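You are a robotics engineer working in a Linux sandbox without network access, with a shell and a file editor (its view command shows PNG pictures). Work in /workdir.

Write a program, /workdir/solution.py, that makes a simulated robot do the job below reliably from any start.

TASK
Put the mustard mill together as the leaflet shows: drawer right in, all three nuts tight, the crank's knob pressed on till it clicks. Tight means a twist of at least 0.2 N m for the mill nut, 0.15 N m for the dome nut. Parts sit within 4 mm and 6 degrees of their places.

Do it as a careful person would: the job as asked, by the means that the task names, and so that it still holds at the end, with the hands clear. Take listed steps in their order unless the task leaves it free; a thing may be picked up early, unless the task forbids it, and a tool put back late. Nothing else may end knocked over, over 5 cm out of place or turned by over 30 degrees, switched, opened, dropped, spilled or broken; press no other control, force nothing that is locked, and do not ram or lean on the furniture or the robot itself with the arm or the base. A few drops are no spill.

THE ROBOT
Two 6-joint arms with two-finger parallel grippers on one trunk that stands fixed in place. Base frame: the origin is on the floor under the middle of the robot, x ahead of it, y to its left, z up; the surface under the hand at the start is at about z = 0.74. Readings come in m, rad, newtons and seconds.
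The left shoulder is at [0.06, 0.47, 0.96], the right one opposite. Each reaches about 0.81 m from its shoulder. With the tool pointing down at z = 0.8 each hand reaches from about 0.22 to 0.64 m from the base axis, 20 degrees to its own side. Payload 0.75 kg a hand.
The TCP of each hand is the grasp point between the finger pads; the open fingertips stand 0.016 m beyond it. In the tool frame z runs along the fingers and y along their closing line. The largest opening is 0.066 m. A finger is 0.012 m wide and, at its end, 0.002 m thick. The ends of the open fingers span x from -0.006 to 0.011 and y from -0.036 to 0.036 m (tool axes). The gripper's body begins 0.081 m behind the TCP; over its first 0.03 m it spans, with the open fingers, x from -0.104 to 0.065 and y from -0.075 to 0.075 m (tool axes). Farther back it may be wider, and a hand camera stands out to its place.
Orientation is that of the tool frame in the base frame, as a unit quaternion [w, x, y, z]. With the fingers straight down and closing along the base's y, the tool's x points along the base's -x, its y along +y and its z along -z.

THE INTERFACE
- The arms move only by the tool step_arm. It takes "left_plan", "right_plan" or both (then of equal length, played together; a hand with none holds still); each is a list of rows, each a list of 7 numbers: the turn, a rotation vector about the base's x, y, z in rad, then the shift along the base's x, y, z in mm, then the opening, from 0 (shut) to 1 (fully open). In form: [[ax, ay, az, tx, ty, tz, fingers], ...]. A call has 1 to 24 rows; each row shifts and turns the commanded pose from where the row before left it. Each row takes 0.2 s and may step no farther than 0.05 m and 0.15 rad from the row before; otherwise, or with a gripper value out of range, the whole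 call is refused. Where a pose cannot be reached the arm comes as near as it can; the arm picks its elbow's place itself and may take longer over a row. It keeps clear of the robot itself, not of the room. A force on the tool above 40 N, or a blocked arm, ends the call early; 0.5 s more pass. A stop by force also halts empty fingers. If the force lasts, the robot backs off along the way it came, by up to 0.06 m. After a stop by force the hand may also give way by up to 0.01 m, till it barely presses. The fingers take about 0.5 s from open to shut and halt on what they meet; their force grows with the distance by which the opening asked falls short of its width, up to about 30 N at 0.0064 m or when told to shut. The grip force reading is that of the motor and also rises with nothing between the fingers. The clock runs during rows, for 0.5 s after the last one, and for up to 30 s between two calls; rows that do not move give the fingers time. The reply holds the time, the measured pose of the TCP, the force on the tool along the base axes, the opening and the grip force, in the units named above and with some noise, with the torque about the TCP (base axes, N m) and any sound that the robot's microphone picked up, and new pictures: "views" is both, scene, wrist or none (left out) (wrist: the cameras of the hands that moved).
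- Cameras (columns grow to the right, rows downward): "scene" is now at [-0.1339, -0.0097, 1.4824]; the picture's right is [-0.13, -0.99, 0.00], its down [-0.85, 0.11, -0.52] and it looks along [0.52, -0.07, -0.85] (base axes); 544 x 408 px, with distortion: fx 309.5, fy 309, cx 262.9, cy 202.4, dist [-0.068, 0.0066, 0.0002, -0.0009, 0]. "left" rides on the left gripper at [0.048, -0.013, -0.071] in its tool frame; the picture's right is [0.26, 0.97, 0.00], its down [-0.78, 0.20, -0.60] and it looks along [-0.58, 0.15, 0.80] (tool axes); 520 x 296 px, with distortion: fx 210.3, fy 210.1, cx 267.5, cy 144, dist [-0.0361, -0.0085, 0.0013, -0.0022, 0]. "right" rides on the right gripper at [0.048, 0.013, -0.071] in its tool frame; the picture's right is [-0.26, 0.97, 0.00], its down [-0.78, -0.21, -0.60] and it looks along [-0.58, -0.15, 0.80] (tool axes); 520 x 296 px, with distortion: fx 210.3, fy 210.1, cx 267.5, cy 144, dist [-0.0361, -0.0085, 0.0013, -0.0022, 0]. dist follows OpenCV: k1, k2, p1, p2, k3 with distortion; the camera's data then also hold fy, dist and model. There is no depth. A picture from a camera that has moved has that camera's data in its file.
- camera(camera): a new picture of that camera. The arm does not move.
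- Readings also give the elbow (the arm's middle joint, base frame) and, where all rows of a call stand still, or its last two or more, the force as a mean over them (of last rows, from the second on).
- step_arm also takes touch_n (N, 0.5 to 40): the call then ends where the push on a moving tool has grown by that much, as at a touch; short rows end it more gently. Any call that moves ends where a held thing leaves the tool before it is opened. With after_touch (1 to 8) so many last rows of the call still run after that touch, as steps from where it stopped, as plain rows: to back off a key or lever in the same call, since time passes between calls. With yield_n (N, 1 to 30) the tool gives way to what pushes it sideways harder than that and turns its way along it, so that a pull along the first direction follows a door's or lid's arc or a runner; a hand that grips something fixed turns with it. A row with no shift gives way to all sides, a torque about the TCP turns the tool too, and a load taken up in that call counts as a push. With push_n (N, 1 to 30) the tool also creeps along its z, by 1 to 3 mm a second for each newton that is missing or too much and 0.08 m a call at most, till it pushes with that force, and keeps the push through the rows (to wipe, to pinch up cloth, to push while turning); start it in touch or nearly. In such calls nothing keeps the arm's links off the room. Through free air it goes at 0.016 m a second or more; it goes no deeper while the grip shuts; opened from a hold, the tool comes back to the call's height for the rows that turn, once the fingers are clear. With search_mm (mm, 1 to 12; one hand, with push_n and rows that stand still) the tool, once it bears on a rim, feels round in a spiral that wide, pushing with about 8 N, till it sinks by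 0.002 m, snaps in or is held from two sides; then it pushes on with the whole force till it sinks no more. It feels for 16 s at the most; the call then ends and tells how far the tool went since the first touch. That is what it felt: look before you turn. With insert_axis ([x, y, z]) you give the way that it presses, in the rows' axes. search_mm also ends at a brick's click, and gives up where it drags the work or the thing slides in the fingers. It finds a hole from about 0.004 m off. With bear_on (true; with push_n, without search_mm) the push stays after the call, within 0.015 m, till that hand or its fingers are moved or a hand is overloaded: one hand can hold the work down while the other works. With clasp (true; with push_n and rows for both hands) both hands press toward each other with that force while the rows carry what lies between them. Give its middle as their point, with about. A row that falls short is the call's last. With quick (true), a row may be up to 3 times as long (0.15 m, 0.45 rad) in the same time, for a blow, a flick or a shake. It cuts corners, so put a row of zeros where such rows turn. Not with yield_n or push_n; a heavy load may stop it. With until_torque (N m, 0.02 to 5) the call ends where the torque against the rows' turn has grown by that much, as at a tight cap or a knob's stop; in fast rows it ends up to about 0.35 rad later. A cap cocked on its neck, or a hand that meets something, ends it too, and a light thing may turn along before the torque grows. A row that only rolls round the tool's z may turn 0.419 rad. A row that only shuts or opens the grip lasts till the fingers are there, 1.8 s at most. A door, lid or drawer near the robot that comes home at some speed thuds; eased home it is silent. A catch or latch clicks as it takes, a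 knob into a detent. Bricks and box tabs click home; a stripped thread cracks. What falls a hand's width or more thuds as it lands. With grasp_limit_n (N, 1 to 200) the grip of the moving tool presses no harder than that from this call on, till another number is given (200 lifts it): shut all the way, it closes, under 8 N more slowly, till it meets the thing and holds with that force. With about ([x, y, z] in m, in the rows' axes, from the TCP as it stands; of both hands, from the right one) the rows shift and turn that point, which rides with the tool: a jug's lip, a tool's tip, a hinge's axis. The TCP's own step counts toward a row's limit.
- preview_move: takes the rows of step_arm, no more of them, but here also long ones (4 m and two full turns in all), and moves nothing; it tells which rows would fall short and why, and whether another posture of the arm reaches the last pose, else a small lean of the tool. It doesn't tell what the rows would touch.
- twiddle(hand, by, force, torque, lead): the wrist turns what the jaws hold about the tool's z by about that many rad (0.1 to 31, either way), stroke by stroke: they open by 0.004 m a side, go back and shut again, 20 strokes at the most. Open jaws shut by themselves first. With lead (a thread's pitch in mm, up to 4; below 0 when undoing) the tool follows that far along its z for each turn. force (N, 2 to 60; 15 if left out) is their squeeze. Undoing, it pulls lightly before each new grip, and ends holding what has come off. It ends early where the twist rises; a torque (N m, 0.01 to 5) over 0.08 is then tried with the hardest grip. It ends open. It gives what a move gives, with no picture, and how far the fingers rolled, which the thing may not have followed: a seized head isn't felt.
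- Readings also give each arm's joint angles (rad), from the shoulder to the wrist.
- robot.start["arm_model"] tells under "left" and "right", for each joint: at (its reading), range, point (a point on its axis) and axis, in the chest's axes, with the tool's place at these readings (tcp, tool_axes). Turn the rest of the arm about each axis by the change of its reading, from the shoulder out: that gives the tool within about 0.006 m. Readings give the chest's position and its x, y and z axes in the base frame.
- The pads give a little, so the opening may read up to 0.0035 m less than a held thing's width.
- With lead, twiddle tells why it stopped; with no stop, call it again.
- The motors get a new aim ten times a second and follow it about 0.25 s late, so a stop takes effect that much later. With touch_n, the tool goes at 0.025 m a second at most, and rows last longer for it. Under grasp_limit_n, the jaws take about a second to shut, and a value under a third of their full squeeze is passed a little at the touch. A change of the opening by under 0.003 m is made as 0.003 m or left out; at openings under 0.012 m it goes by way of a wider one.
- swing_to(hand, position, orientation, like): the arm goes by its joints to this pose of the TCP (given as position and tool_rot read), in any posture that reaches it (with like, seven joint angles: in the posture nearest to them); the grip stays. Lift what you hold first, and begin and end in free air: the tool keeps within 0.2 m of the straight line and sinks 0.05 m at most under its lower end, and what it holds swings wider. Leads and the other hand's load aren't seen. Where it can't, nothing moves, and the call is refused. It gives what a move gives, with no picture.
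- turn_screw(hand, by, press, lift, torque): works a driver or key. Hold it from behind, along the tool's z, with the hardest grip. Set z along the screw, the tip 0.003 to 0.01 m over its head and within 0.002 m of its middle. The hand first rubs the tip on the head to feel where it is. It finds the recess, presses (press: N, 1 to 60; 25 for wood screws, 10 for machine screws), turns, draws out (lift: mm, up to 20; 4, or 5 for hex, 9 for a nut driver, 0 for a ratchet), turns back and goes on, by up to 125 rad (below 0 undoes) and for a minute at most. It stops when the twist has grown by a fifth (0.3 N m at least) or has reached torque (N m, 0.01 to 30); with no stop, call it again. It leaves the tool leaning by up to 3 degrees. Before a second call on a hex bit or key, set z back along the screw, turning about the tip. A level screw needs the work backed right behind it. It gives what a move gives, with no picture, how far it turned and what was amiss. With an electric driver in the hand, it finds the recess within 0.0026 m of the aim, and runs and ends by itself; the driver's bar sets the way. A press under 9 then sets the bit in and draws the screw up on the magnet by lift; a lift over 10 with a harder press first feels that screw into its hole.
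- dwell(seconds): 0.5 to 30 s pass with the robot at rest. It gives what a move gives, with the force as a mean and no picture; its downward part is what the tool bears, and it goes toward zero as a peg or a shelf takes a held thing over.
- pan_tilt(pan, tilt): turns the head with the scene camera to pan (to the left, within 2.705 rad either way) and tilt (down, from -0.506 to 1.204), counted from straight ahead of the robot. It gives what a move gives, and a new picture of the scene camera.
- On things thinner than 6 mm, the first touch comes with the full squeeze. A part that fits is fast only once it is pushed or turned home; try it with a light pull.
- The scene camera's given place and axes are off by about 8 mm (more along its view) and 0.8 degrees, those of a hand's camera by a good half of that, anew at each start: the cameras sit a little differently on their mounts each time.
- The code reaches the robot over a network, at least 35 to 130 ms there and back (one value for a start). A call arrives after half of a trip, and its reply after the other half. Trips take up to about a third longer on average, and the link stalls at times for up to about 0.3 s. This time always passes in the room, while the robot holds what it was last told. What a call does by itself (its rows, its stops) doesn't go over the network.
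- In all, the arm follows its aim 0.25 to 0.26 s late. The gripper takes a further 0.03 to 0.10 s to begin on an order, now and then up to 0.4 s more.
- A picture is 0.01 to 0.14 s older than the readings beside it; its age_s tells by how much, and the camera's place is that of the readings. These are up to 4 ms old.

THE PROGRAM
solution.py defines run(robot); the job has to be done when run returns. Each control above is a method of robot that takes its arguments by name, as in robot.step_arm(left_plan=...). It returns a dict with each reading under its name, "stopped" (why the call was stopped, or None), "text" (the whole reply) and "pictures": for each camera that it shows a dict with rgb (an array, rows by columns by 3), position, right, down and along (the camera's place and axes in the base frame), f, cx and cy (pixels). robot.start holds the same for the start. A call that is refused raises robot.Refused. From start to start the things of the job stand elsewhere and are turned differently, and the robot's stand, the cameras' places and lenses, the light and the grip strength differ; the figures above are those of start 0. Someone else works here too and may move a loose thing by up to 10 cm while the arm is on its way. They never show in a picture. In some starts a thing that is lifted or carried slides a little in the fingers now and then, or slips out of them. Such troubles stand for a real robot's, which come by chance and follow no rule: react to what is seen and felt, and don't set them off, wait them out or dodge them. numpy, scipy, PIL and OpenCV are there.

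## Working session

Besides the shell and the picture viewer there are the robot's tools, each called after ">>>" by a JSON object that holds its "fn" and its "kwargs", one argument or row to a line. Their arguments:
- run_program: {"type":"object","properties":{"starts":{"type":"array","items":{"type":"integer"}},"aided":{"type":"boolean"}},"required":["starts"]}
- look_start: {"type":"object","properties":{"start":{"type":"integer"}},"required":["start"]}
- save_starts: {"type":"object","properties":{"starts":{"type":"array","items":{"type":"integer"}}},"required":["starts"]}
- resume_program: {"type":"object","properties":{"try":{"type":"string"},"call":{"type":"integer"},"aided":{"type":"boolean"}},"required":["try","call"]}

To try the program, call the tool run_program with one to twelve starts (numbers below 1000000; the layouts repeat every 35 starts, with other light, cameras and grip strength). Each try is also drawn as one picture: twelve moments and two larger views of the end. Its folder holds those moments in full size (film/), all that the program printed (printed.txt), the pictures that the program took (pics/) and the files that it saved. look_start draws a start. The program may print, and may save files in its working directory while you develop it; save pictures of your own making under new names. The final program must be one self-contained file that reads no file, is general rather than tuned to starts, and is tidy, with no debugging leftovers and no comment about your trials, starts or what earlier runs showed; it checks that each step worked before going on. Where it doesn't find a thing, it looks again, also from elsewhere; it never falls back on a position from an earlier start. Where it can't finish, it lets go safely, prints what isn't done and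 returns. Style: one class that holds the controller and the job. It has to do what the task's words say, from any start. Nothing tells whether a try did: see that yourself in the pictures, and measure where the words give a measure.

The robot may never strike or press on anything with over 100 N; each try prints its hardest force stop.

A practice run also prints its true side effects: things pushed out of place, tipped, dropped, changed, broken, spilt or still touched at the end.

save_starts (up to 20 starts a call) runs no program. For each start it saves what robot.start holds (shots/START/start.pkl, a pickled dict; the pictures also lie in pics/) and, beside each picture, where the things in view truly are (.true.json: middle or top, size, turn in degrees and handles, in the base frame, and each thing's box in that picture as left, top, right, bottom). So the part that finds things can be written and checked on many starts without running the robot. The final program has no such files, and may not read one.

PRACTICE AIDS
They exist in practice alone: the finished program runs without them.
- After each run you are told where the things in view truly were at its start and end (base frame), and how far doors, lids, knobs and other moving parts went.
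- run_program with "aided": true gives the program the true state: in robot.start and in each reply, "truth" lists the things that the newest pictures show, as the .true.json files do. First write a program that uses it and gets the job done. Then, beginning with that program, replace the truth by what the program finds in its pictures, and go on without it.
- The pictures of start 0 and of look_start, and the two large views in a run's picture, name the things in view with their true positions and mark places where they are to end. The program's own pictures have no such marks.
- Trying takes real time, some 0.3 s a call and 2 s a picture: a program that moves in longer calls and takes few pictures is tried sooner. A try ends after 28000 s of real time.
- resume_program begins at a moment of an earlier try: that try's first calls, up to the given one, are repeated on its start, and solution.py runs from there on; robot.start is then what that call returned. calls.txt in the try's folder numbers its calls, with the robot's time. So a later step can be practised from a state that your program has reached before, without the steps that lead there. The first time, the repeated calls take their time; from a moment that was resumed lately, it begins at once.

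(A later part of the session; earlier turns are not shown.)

```bash
cd /workdir && cat src/e_belief.py src/f_motion.py
```

```text
# ---------------------------------------------------------------- the controller and the job

SLACK = doubt_of(np.eye(4), 0.25, 0.7)
GRIPPED, SLIPPED = doubt_of(pose(PAD), (0.6, 0.8, 0.8), (0.7, 0.25, 0.7)), doubt_of(pose(PAD), (1.5, 7, 2), (4, 0.5, 4))
SHOVED, BOARD_RIM = doubt_of(np.eye(4), (0.01, 0.01, 3), (7, 7, 0.01)), outline(rectangle(*BOARD), 0, spacing=8)
CRANK_PLAY, CRANK_DROOP = doubt_of(pose(5 * Z), (1, 3, 4), 0.05), turned_about(7 * X, turn(Y, 9))
TURNING = ('mill nut', 'crank', 'dome nut', 'knob')
STANDOFF, HOVER, OPEN_TO_TAKE, OPEN_TO_LEAVE = 50, 16, 18, 8
# The hold of this number lies on the part as taken at the pick, and as listed on the twin that goes to the seat.
Carry = namedtuple('Carry', 'cost name hand number taken seat step')


def sort_of(name):
    return name.rstrip(' 12')


def kind_of(name):
    return KINDS[sort_of(name)]


def cheapest(carries):
    return min(filter(None, carries), key=lambda carry: carry.cost, default=None)


def raised(m, by):
    return pose(by * Z) @ m


def backed(tool, by):
    return tool @ pose(-by * Z)


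class MillAssembler:
    """Keeps one belief about arms, cameras and parts in the mill's frame, and does the job by it."""

    def __init__(self, robot):
        self.robot, self.readings = robot, dict(robot.start)
        self.parents, self.poses, self.slots, self.doubt = {}, {}, {}, np.zeros((0, 0))
        self.parts, self.fitted, self.done, self.arms, self.leaflet = set(), [], [], {}, NOTHING
        self.view, self.unsure, self.tried, self.sounds, self.chance = None, None, Counter(), [], np.random.default_rng(0)
        self.believe('mill', None, np.eye(4), 0)
        self.believe('board', None, np.eye(4), 0.02 * SHOVED)
        self.believe('base', 'board', np.eye(4), 0)
        for hand in HANDS:
            joints = self.read_joints(hand)
            self.arms[hand] = SimpleNamespace(joints=joints, offsets=np.zeros(6), aim=tool_at(joints), opening=WIDEST,
                                              sides=np.zeros(6), trim=np.zeros(6), load=None, grip=None, way_back=None)
            mount = inverse(pose(SHOULDERS[hand]) @ tool_at(joints)) @ picture_of(robot.start['pictures'][hand]).given
            self.believe(hand + ' shoulder', 'base', pose(SHOULDERS[hand]), doubt_of(np.eye(4), 0.3, 3))
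            self.believe(hand + ' joints', hand + ' shoulder', tool_at(joints), np.diag(np.radians([1, 0.7, 0.9, 2.5, 1.5, 2.5]) ** 2))
            self.believe(hand, hand + ' joints', np.eye(4), SLACK)
            self.believe(hand + ' camera', hand, mount, doubt_of(np.eye(4), (0.3, 0.5, 0.5), (3, 3, 7)))

    # ------------------------------------------------------------ the belief: a tree of poses with one covariance

    def believe(self, name, parent, m, doubt):
        """Sets a pose in its parent's frame anew, with a doubt that is unrelated to the others."""
        if name not in self.slots:
            self.slots[name] = slice(len(self.doubt), len(self.doubt) + 6)
            self.doubt = np.pad(self.doubt, (0, 6))
        slot = self.slots[name]
        self.doubt[slot] = self.doubt[:, slot] = 0
        self.doubt[slot, slot] = doubt
        self.parents[name], self.poses[name] = parent, m

    def loosen(self, name, doubt):
        self.doubt[self.slots[name], self.slots[name]] += doubt

    def where(self, name):
        return np.eye(4) if name is None else self.where(self.parents[name]) @ self.poses[name]

    def slopes(self, name):
        """How a pose in the mill's frame moves with each entry of the belief."""
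        if name is None:
            return np.zeros((6, len(self.doubt)))
        slopes = self.slopes(self.parents[name])
        if name.endswith(' joints'):
            arm = self.arms[name.split()[0]]
            own = adjoint(self.where(self.parents[name])) @ joint_motions(joint_frames(arm.joints + arm.offsets))
        else:
            own = adjoint(self.where(name))
        slopes[:, self.slots[name]] += own
        return slopes

    def correct(self, change):
        for name, slot in self.slots.items():
            if name.endswith(' joints'):
                arm = self.arms[name.split()[0]]
                arm.offsets += change[slot]
                self.poses[name] = tool_at(arm.joints + arm.offsets)
            else:
                self.poses[name] = self.poses[name] @ pose_of(change[slot])

    def read_joints(self, hand):
        w, x, y, z = self.readings[hand + '_tool_rot']
        tool = pose(np.array(self.readings[hand + '_position']) * 1000 - SHOULDERS[hand], Rotation.from_quat([x, y, z, w]).as_matrix())
        angles = np.delete(self.readings[hand + '_joint angles'], 2) * SENSE[hand]
        joints = joints_for(tool, angles)
        return angles if joints is None else joints

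    def width(self, hand):
        return self.readings[hand + '_gripper_width'] * 1000

    def call(self, control, **arguments):
        """Calls a control and takes in its readings. What no calibration explains fades as a hand moves on."""
        reply = getattr(self.robot, control)(**arguments)
        self.readings.update(reply)
        self.sounds.append(str(reply.get('heard')))
        for hand, arm in self.arms.items():
            arm.joints = self.read_joints(hand)
            tool, slot = tool_at(arm.joints + arm.offsets), self.slots[hand]
            kept = np.exp(-np.dot(apart(tool, self.poses[hand + ' joints']), (1, 3)) / 200)
            self.poses[hand + ' joints'], self.poses[hand] = tool, pose_of(kept * motion_of(self.poses[hand]))
            self.doubt[slot] *= kept
            self.doubt[:, slot] *= kept
            self.loosen(hand, (1 - kept ** 2) * SLACK)
        return reply

    # ------------------------------------------------------------ looking

    def snap(self, camera):
        return picture_of(self.call('camera', camera=camera)['pictures'][camera])

    def members(self, name, but):
        """The parts that are looked for as one with a thing: with the mill, those that sit still on it."""
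        return [part for part in self.fitted if name == 'mill' and sort_of(part) not in TURNING and part not in but]

    def shape_of(self, name, but=()):
        if name == 'mill':
            return join(MILL, *(moved(kind_of(part).shape, self.where(part)) for part in self.members(name, but)))
        return BOARD_RIM if name == 'board' else fingers(self.width(name), BLACK) if name in HANDS else kind_of(name).shape

    def furniture(self, but=()):
        """The solids of all that is on the table."""
        shapes = [moved(bare(kind_of(name).shape), self.where(name)) for name in sorted(self.parts - set(but))]
        shapes += [moved(bare(join(moved(GROUND, pose(-3 * Z)), FIXTURES, self.leaflet)), self.where('board'))]
        return join(*shapes, *[bare(MILL)] * ('mill' not in but))

    def hands_in_view(self, camera, but=()):
        shapes = {hand: fingers(self.width(hand), grow=0.7) if hand == camera else gripper(round(self.width(hand))) for hand in HANDS}
        return join(*(moved(bare(shape), self.where(hand)) for hand, shape in shapes.items() if hand not in but))

    def scenery(self, camera, but):
        """The solids that may hide or back a thing, in the camera's frame."""
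        return [moved(join(self.furniture(but), self.hands_in_view(camera, but)), inverse(self.where(camera + ' camera')))]

    def measure(self, camera, picture, name, but=()):
        """Fits a thing's shape to the picture; gives the fit and the change that it asks of the belief."""
        to_camera = inverse(self.where(camera + ' camera'))
        expected = to_camera @ self.where(name)
        slopes = adjoint(to_camera) @ (self.slopes(name) - self.slopes(camera + ' camera'))
        middle = kind_of(name).middle if name in self.parts else TOP * Z * (name == 'mill')
        doubt = slopes @ self.doubt @ slopes.T + doubt_of(expected @ pose(middle), 0.12, 0.2)
        found = fit(picture, self.shape_of(name, but), expected, doubt, self.scenery(camera, [name, *self.members(name, but)]))
        gain = np.linalg.solve(doubt, slopes @ self.doubt).T
        return found, gain @ motion_of(found.view @ inverse(expected)), gain @ (doubt - found.doubt) @ gain.T

    def observe(self, camera, picture, name, but=()):
        """Corrects the belief by where the picture shows the thing; tells whether it does show it.

        Where a held part or the mill is found better by taking it to have slipped, it has.
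        """
        best = self.measure(camera, picture, name, but)
        held = self.parents[name] in HANDS
        if held or name == 'mill' and best[0].match < 0.65 and best[0].count >= 40:
            carry, kept = adjoint(inverse(self.poses[name])), self.doubt.copy()
            self.loosen(*((name, carry @ SLIPPED @ carry.T) if held else ('board', SHOVED)))
            slipped = self.measure(camera, picture, name, but)
            if slipped[0].match > max(best[0].match + 0.1, 0.45 if held else 0.6):
                best = slipped
            else:
                self.doubt = kept
        found, change, learned = best
        if found.match < 0.45 or found.count < 12:
            return False
        self.correct(change)
        self.doubt -= (learned + learned.T) / 2
        return True

    def look(self, hand, *names):
        """Takes a picture and measures what the hand holds, the mill and the things named; gives those that were seen."""
        picture = self.snap(hand)
        if 'crank' in names and 'crank' in self.fitted:
            self.loosen('crank', CRANK_PLAY)
        seen = {name for name in (self.arms[hand].load or hand, 'mill', 'board', *names) if self.observe(hand, picture, name, names)}
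        over = inverse(self.where('board'))
        self.view = View(picture, over @ self.where(hand + ' camera'), moved(self.hands_in_view(hand), over))
        return seen

    # ------------------------------------------------------------ moving

    def joints_to(self, hand, tool, near=PARKED):
        """The joint readings at which the tool truly has this pose."""
        joints = joints_for(inverse(self.where(hand + ' shoulder')) @ tool @ inverse(self.poses[hand]), near)
        return None if joints is None else joints - self.arms[hand].offsets

    def take_command(self, hand):
        """Makes the arm's aim known, by sending it to where it is."""
        self.arms[hand].aim = tool_at(self.arms[hand].joints)
        self.call('swing_to', hand=hand, position=self.readings[hand + '_position'],
                  orientation=self.readings[hand + '_tool_rot'], like=self.readings[hand + '_joint angles'])

    def send(self, hand, aims):
        arm, rows = self.arms[hand], []
        for aim in aims:
            count = int(max(np.divide(apart(aim, arm.aim), (48, 8)))) + 1
            change = np.concatenate([vector_of(aim[:3, :3] @ arm.aim[:3, :3].T), aim[:3, 3] - arm.aim[:3, 3]])
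            rows += [[*change / count, arm.opening / WIDEST]] * count
            arm.aim = aim
        for part in np.array_split(np.array(rows), -(-len(rows) // 24)):
            reply = self.call('step_arm', **{hand + '_plan': part.tolist()})
            if reply['stopped'] or 'out of reach' in reply['text']:
                arm.aim = tool_at(arm.joints)
                if not arm.load and 'left the tool' in reply['text']:
                    return  # the fingers slid round a tight nut
                raise RuntimeError(f"the {hand} arm stopped in {reply['stopped'] or 'reaching'}")

    def drive(self, hand, path, free=True, force=(0, 0, 0)):
        """Leads the joints along a path, aiming each beyond it by what it sags and sticks, and by what the force takes.

        Slight turns of the aim are left out, as the wrist follows them roughly. A move in free air teaches the rest of the lag.
        """
        arm, aims = self.arms[hand], [self.arms[hand].aim]
        last, load_kg = arm.joints.copy(), kind_of(arm.load).kg if arm.load else 0
        for joints in path:
            frames = joint_frames(joints)
            wanted = joints + joint_torques(frames, frames[-1][:3, 3], force) / STIFFNESS
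            moving = np.abs(wanted - last) > LEAST_TURN
            arm.sides[moving], last[moving] = np.sign(wanted - last)[moving], wanted[moving]
            sag, band = joint_play(frames, load_kg)
            aims.append(tool_at(wanted - sag + arm.sides * band + arm.trim))
            if apart(*aims[-2:])[1] < 0.4:
                aims[-1][:3, :3] = aims[-2][:3, :3]
        self.send(hand, aims[1:])
        if free:
            trim = joints_for(arm.aim, arm.joints) - arm.joints + sag - arm.sides * band
            arm.trim = np.clip(trim, -0.025, 0.025)
        elif np.linalg.norm(self.where(hand)[:2, 3]) < 120:
            self.loosen('board', 0.001 * SHOVED)
        if arm.load:
            carry = adjoint(inverse(self.poses[arm.load]))
            self.loosen(arm.load, 0.05 * carry @ GRIPPED @ carry.T)

    def follow(self, hand, tools, **options):
        path = [self.arms[hand].joints]
        for tool in tools:
            path.append(self.joints_to(hand, tool, path[-1]))
            if path[-1] is None:
                raise RuntimeError(f'the {hand} arm is out of reach')
        self.drive(hand, path[1:], **options)

    def tip(self, hand):
        """The point of the tool's frame that has to be exact: the foot of what it holds, or else the pads' middle."""
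        load = self.arms[hand].load
        return self.poses[load][:3, 3] if load else PAD

    def slide(self, hand, tool, pace=8.0, leeway=0.7, **options):
        """Moves the tip straight to where this tool pose has it, by about pace a row; turns within the leeway are left out."""
        start = self.where(hand)
        if apart(start, tool)[1] < leeway:
            tool = pose(apply(tool, self.tip(hand)) - apply(start, self.tip(hand))) @ start
        count = int(1.3 * max(apart(start, tool)) / pace) + 1
        self.follow(hand, [between(start, tool, np.sin(np.pi / 2 * (i + 1) / count)) for i in range(count)], **options)

    def steer(self, hand, tool, within=0.5, pace=8.0):
        """Slides to a pose in free air till the tip is there."""
        for _ in range(4):
            self.slide(hand, tool, pace)
            if np.linalg.norm(apply(tool, self.tip(hand)) - apply(self.where(hand), self.tip(hand))) < within:
                return

    def set_opening(self, hand, opening):
        """Sets the fingers, and waits till they are there or have shut on something."""
        arm = self.arms[hand]
        arm.opening = float(np.clip(opening, 0, WIDEST))
        for _ in range(3):
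            self.send(hand, [arm.aim])
            wider = self.width(hand) - arm.opening
            if abs(wider) < 2.5 or wider > 0 and self.readings[hand + '_gripper_force'] > 15:
                return

    def grip(self, hand, name, width):
        self.set_opening(hand, 0)
        if not -4.5 < self.width(hand) - width < 2.5:
            raise RuntimeError(f'the grip missed the {name}')

    def obstacles(self, but=(), hand=None, tools=()):
        """The solids and the surface points of all that stands about, and of a hand where it is and at further tool poses."""
        names = [name for name in sorted(self.parts) if name not in but and self.parents[name] != OTHER.get(hand, '')]
        board = self.where('board')
        solids = [bare(MILL), moved(bare(join(FIXTURES, self.leaflet)), board), moved(DECK, self.where('base'))]
        solids += [moved(bare(kind_of(name).shape), self.where(name)) for name in names]
        points = [MILL_SKIN, apply(board, FIXTURES_SKIN), apply(board, self.leaflet.points)]
        points += [apply(self.where(name), kind_of(name).skin) for name in names]
        for tool in [self.where(hand), *tools] if hand else []:
            solids.append(moved(bare(gripper(round(self.width(hand)))), tool))
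            points.append(apply(tool, hand_skin(round(self.width(hand)))))
        return join(*solids), np.concatenate(points)

    def clearance(self, hand, joints, body, obstacles):
        """How far the hand's body and its forearm stay from the ground, and from all else."""
        frames = self.where(hand + ' shoulder') @ np.array(joint_frames(joints + self.arms[hand].offsets))
        tool, (solids, points) = frames[-1] @ self.poses[hand], obstacles
        corners, near = apply(tool, body.points), apply(inverse(tool), points)
        near = near[(np.abs(near - (-20, 0, -55)) < (130, 100, 200)).all(1)]
        return gap(GROUND, apply(inverse(self.where('board')), corners)), min(gap(body, near), gap(solids, corners), gap(FOREARM_SOLID, apply(inverse(frames[3]), points[::3])))

    def route(self, hand, goal):
        """Postures to pass on a clear way to the goal's joints: straight if it can be, else arched, else roundabout."""
        arm, obstacles = self.arms[hand], self.obstacles(hand=OTHER[hand])
        body = gripper(round(max(arm.opening, self.width(hand))))
        if arm.load:
            points = apply(self.poses[arm.load], kind_of(arm.load).skin)
            spread = unit(np.array(list(itertools.product((-1, 0, 1), repeat=3))))
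            body = join(body, solid(points[np.unique((points @ spread.T).argmax(0))]))
        ends = [min(self.clearance(hand, q, body, obstacles)) for q in (arm.joints, goal)]
        chance, arch = np.random.default_rng(0), np.array([0, -1, 0, 0, 0.5, 0])
        for attempt in range(150):
            height = 0.06 * min(attempt // 2, 8)
            shares = (0.3, 0.7) if attempt % 2 else (0, 1)
            stops = [arm.joints + s * (goal - arm.joints) + height * arch for s in shares]
            if attempt > 17:
                stops = [q + chance.normal(0, (0.2, 0.15, 0.3, 0.2, 0.2, 0.3)) for q in stops]
            path = joint_path([arm.joints, *stops, goal], 12.0)
            wanted = np.minimum(np.minimum(ends[0] - 1.5 + 2 * np.arange(len(path)), ends[1] - 1.5 + 2 * np.arange(len(path))[::-1]), 20)
            if all((LIMITS[:, 0] < q).all() and (q < LIMITS[:, 1]).all() and q[2] > 0.33 for q in stops) and all(
                    min(self.clearance(hand, path[i], body, obstacles)) > wanted[i] for i in chance.permutation(len(path))):
                return [arm.joints, *stops, goal]
        raise RuntimeError(f'the {hand} arm has no clear way')

    def travel(self, hand, tool=None):
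        """Takes the hand on a clear way to a tool pose, or to its parking place."""
        goal = PARKED if tool is None else self.joints_to(hand, tool)
        if tool is None and np.abs(self.arms[hand].joints - PARKED).max() < 0.1:
            return
        if goal is None:
            raise RuntimeError(f'the {hand} arm is out of reach')
        self.arms[hand].trim *= 0.5
        self.drive(hand, joint_path(self.route(hand, goal), 28.0, eased=True)[1:])
```

```bash
cd /workdir && cat src/h_screw.py src/j_job.py
```

```text
    # ------------------------------------------------------------ screwing and pressing

    def easy_run(self, hand, tools, opening, obstacles):
        """Through how many of the tool poses, from the first on, the hand can go at ease; less a little for the strain."""
        joints, count = self.joints_to(hand, tools[0]), 0
        for tool in tools:
            joints = self.joints_to(hand, tool, PARKED if joints is None else joints)
            if strain(joints) > 3 or min(self.clearance(hand, joints, gripper(opening), obstacles)) < 2:
                break
            count += 1 - strain(joints) / 3 / len(tools)
        return count

    def longest_arc(self, hand, tool_of, opening, obstacles):
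        """The longest clockwise run of azimuths, up to 150 degrees, through which the hand can go at ease."""
        best, start = np.zeros(0), 180
        while start > -180:
            azimuths = start - 5 * np.arange(31)
            count = int(np.ceil(self.easy_run(hand, [tool_of(azimuth) for azimuth in azimuths], opening, obstacles)))
            best, start = max(best, azimuths[:count], key=len), start - 5 * (count + 1)
        return best

    def twist_after(self, hand, name, tools):
        """Goes through the tool poses; gives the torque then read against a clockwise turn of the nut, in N m."""
        self.follow(hand, tools, free=False)
        lever = (self.where(hand)[:3, 3] - self.where(name)[:3, 3]) / 1000
        return (self.readings[hand + '_ft_torque'] + np.cross(lever, self.readings[hand + '_force']))[2]

    def tighten(self, name, hands):
        """Runs a nut down its thread stroke by stroke, till three grips in a row have met the twist at which it is tight.

        A first stroke with open fingers tells how much of the twist read is the arm's own friction.
        """
        (seat_z, tight), opening, marks = THREADS[sort_of(name)], 36, [name] + ['crank'] * ('crank' in self.fitted)

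        def tool(azimuth, lean, z=None):
            x, y, now = self.where(name)[:3, 3]
            return pose((x, y, 12.5 + (now if z is None else z)), aimed(azimuth, lean)) @ pose(-PAD)

        arcs = [(self.longest_arc(hand, lambda azimuth: tool(azimuth, lean, seat_z + 1), opening,
                                  self.obstacles([name], OTHER[hand] if len(hands) == 1 else None)), hand, lean)
                for hand in hands for lean in (0, 15, 25, 30, 35, 40, 45, 50)]
        arc, hand, lean = max(arcs, key=lambda option: len(option[0]))
        if len(arc) < 7:
            raise RuntimeError(f'no hand can turn the {name}')
        if len(hands) > 1:
            self.travel(OTHER[hand])
        self.arms[hand].opening, self.unsure = opening, name
        self.travel(hand, backed(tool(arc[0], lean), 30))
        if name not in self.look(hand, *marks):
            raise RuntimeError(f'the {name} is not on its thread')
        self.steer(hand, tool(arc[0], lean), 1.5)
        friction = np.median([self.twist_after(hand, name, [tool(azimuth, lean) for azimuth in leg]) for leg in np.array_split(arc[1:], 5)])
        first, turned, reached, firm = self.where(name)[2, 3], 0, arc[-1], 0
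        self.note('friction', hand, lean, arc[0], arc[-1], friction)
        while firm < 3:
            if turned > 3600 or turned > 1080 and self.where(name)[2, 3] > max(first - PITCH, seat_z + 3):
                raise RuntimeError(f'the {name} does not get tight')
            way_back = np.linspace(reached, arc[0], int((arc[0] - reached) / 7) + 2)
            self.follow(hand, [tool(azimuth, lean) for azimuth in way_back[1:]])
            self.look(hand, *marks)
            self.steer(hand, tool(arc[0], lean), 1.0)
            self.grip(hand, name, 26)
            top, twists = self.where(name)[2, 3], []
            for leg in np.array_split(arc[1:], len(arc) // 2 if firm or top < seat_z + 1 else 1):
                twist = self.twist_after(hand, name, [tool(azimuth, lean, top - (1.5 if turned < 400 else 0.5)) for azimuth in leg])
                met, reached = twist - friction > tight or self.readings['stopped'], leg[-1]
                twists.append(twist - friction)
                if met:
                    break
            self.note('STROKE', turned, f'gap {top - seat_z:.2f}', (np.array(twists) * 100).round().astype(int), self.readings['stopped'] or '', truth=marks)
            if self.readings['stopped']:
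                reached = arc[np.argmin([apart(tool(azimuth, lean), self.where(hand))[1] for azimuth in arc])]
            turned, firm = turned + arc[0] - reached, firm + 1 if met and top < seat_z + 2.5 else 0
            self.set_opening(hand, opening)
            self.poses[name][2, 3] = max(top - PITCH * (arc[0] - reached) / 360, seat_z)
            self.loosen(name, doubt_of(np.eye(4), 0, (0.03, 0.03, 0.25)))
            self.look(hand, *marks)
        self.draw_back(hand, opening)
        self.unsure = None

    def crank_heading(self):
        return heading(self.where('crank')[:3, 0]) % 360

    def lead_crank(self, goal, hands):
        """Turns the crank toward an azimuth, as far as one of the hands can, with the open fingers astride its end; gives that hand."""
        def tool(azimuth, lean, skew):
            end = CRANK_ARM * level(azimuth) + (CRANK_Z + (4 if 'dome nut' in self.done else -1)) * Z
            return backed(pose(end, aimed(azimuth + 180 + skew, lean)) @ pose(-PAD), -5)

        def way():
            return np.linspace(self.crank_heading(), goal, int(abs(goal - self.crank_heading()) / 4) + 2)

        obstacles = self.obstacles(but=['crank', 'knob'])
        runs = {(hand, lean, skew): self.easy_run(hand, [backed(tool(way()[0], lean, skew), STANDOFF)] + [
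            tool(azimuth, lean, skew) for azimuth in way()], 40, obstacles) - abs(skew) / 200 - abs(lean - 58) / 100
            for hand in hands for lean in (45, 58, 70) for skew in (-30, -15, 0, 15, 30)}
        hand, *slant = best = max(runs, key=runs.get)
        self.note('LEAD', best, runs[best], len(way()))
        if runs[best] < 1:
            raise RuntimeError('no hand can turn the crank')
        end = way()[min(round(runs[best] - 0.6), len(way())) - 1]
        self.travel(OTHER[hand])
        self.arms[hand].opening = 40
        self.travel(hand, backed(tool(self.crank_heading(), *slant), STANDOFF))
        for back in (25, 0):
            self.check_crank(hand)
            self.steer(hand, backed(tool(self.crank_heading(), *slant), back), 1.0)
        self.set_opening(hand, 28 if 'knob' in self.fitted else 25)
        goal, start = end, self.crank_heading()
        self.follow(hand, [tool(azimuth, *slant) for azimuth in way()], free=False)
        self.poses['crank'] = pose(rotation=turn(Z, end - start)) @ self.poses['crank']
        self.look(hand, 'crank')
        return hand

    def check_crank(self, hand):
        """Looks whether the crank stands on the mill as thought; if not, takes the swing that fits best for the next try."""
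        if 'crank' in self.look(hand, 'crank'):
            return
        swung, matches = [pose(rotation=turn(Z, swing)) @ self.poses['crank'] for swing in range(0, 360, 10)], []
        for self.poses['crank'] in swung:
            found = self.measure(hand, self.view.picture, 'crank')[0]
            matches.append(found.match * min(found.count / 60, 1))
        self.poses['crank'] = swung[np.argmax(matches) * (max(matches) > 0.5)]
        raise RuntimeError('the crank is not where it was')

    def point_crank(self):
        """Turns the crank to where the leaflet shows it."""
        for _ in range(6):
            if abs(self.crank_heading() - CRANK_SHOWN) < 2:
                return
            hand = self.lead_crank(CRANK_SHOWN, HANDS)
            self.draw_back(hand, 40)
            self.check_crank(hand)
        raise RuntimeError('the crank does not stay as the leaflet shows it')

    def press_knob(self):
        """Presses on the knob with the shut fingertips, harder and harder till it clicks."""
        def tool(azimuth, lean, above):
            top = self.where('knob')[:3, 3] + (KNOB_TOP + above) * Z
            return pose(top, aimed(azimuth, lean)) @ pose((-PAD[0] - 5 * (lean > 0), 0, -15))

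        obstacles = self.obstacles(but=['knob'])
        cost, hand, *slant = min(
            (self.burden(hand, [(tool(azimuth, lean, above), 0) for above in (-8, 25)], obstacles) + lean / 10, hand, azimuth, lean)
            for hand, lean, azimuth in itertools.product(HANDS, (0, 15, 25, 35, 45), range(0, 360, 15)))
        self.note('PRESS', cost, hand, slant)
        if cost == np.inf:
            raise RuntimeError('no hand can press the knob')
        self.travel(OTHER[hand])
        self.arms[hand].opening, self.unsure = WIDEST, 'knob'
        self.travel(hand, tool(*slant, 25))
        if 'knob' not in self.look(hand, 'crank', 'knob'):
            raise RuntimeError('the knob is not on its pin')
        self.set_opening(hand, 0)
        self.steer(hand, tool(*slant, 5), 0.7)
        self.slide(hand, tool(*slant, -1), 3, free=False)
        for force in range(4, 53, 4):
            self.follow(hand, [tool(*slant, -1)] * 2, free=False, force=-force * Z)
            self.note('force', force, np.array(self.readings[hand + '_force']))
            if self.clicked() or self.readings[hand + '_force'][2] > 33:
                break
        self.slide(hand, tool(*slant, 25), free=False)
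        self.set_opening(hand, WIDEST)
        if 'knob' not in self.look(hand, 'crank', 'knob') or not self.clicked():
            raise RuntimeError('the knob does not click')
        self.unsure = None

    def clicked(self):
        return any(word in sound for sound in self.sounds for word in ('snap', 'click'))

    # ------------------------------------------------------------ the job

    def seated(self, name):
        """Whether a part is on its seat; a nut, anywhere on its thread."""
        along, across = self.shortfall(name)
        deepest, leeway = -12 if sort_of(name) in THREADS else -4, 16 if sort_of(name) in TURNING else 6
        return deepest < along < 3.5 and across < 4 and angle_between(self.where(name)[:3, 2], Z) < leeway

    def secure(self, name):
        """Takes a seated part to be one with the mill, and screws or presses it home if it needs that."""
        if name not in self.fitted:
            step, m = self.step_for(name), self.where(name)
            seat = min(step.seats, key=lambda seat: np.linalg.norm(self.offset(name, seat)))[:3, 3]
            place = (*seat[:2], m[2, 3]) if sort_of(name) in TURNING else m[:3, 3] * (1, 1, 0) + seat * Z
            m = pose(place, m[:3, :3] if name == 'crank' else turn_between(m[:3, 2], Z) @ m[:3, :3])
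            self.believe(name, step.on, inverse(self.where(step.on)) @ m, doubt_of(np.eye(4), 0.3, (0.5, 0.5, 0.5)))
            self.fitted.append(name)
        if sort_of(name) == 'mill nut':
            self.tighten(name, HANDS)
        elif name == 'dome nut':
            self.lead_crank(CRANK_HELD, ['left'])
            self.tighten(name, ['right'])
            self.believe('crank', 'mill', pose(CRANK_Z * Z, turn(Z, self.crank_heading())), doubt_of(np.eye(4), 0.5, 0.3))
            self.draw_back('left', 40)
        elif name == 'knob' and not self.clicked():
            self.press_knob()
        self.done.append(name)

    def put_on(self, sort):
        """Carries parts till all of this sort are home."""
        for _ in range(10):
            names = [name for name in PARTS if sort_of(name) == sort and name not in self.done]
            if not names:
                return
            self.find_parts()
            seated = [name for name in names if name in self.fitted or self.seated(name)]
            if seated:
                self.secure(seated[0])
                continue
            carry = cheapest(self.plan(name) for name in names)
            if not carry:
                self.unsure = names[0]
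                raise RuntimeError(f'no hand can bring the {sort} to its place')
            self.sounds.clear()
            self.move(carry)
        raise RuntimeError(f'the {sort} does not stay in its place')

    def recover(self):
        """Gets both hands out of what they were at. A part still held goes back; the one in question is to be found anew."""
        for hand in sorted(HANDS, key=lambda hand: bool(self.arms[hand].load)):
            arm = self.arms[hand]
            if arm.load and self.width(hand) > max(arm.grip - 4, arm.grip / 2):
                self.lift(hand)
                self.take_command(hand)
                self.place(hand, arm.way_back.seats[0], arm.way_back)
                self.let_go(hand, 'board')
            elif arm.load:
                name, arm.load = arm.load, None
                m = self.lie_of(name)
                self.believe(name, 'board', raised(m, -apply(m, kind_of(name).skin)[:, 2].min()), np.eye(6))
                self.draw_back(hand, arm.grip + OPEN_TO_LEAVE)
            elif min(self.clearance(hand, arm.joints, gripper(round(self.width(hand))), self.obstacles())) < 20:
                self.draw_back(hand, max(self.width(hand) + OPEN_TO_LEAVE, arm.opening))
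            self.take_command(hand)
            self.travel(hand)
        self.parts.discard(self.unsure)
        self.fitted, self.unsure = [name for name in self.fitted if name in self.parts], None

    def persist(self, action, *arguments):
        """Tries a step of the job again after each trouble."""
        for attempt in range(7):
            try:
                if attempt:
                    self.recover()
                return action(*arguments)
            except (RuntimeError, self.robot.Refused) as trouble:
                print(f'Trouble: {trouble}.')
                self.note('TROUBLE', trouble)
        raise RuntimeError('the trouble lasts')

    def assemble(self):
        try:
            self.persist(self.find_mill)
            for sort in STEPS:
                if sort == 'knob':
                    self.persist(self.point_crank)
                self.persist(self.put_on, sort)
            self.persist(self.point_crank)
            print('The mustard mill is put together.')
        except RuntimeError as trouble:
            undone = [name for name in PARTS if name not in self.done] or ['turning the crank as the leaflet shows it']
            print(f"Stopped, as {trouble}. Not done: {', '.join(undone)}.")
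        with contextlib.suppress(RuntimeError):
            self.persist(self.recover)

    def note(self, *a, **k):
        pass

    def note_finds(self, *a, **k):
        pass


def run(robot):
    MillAssembler(robot).assemble()
```

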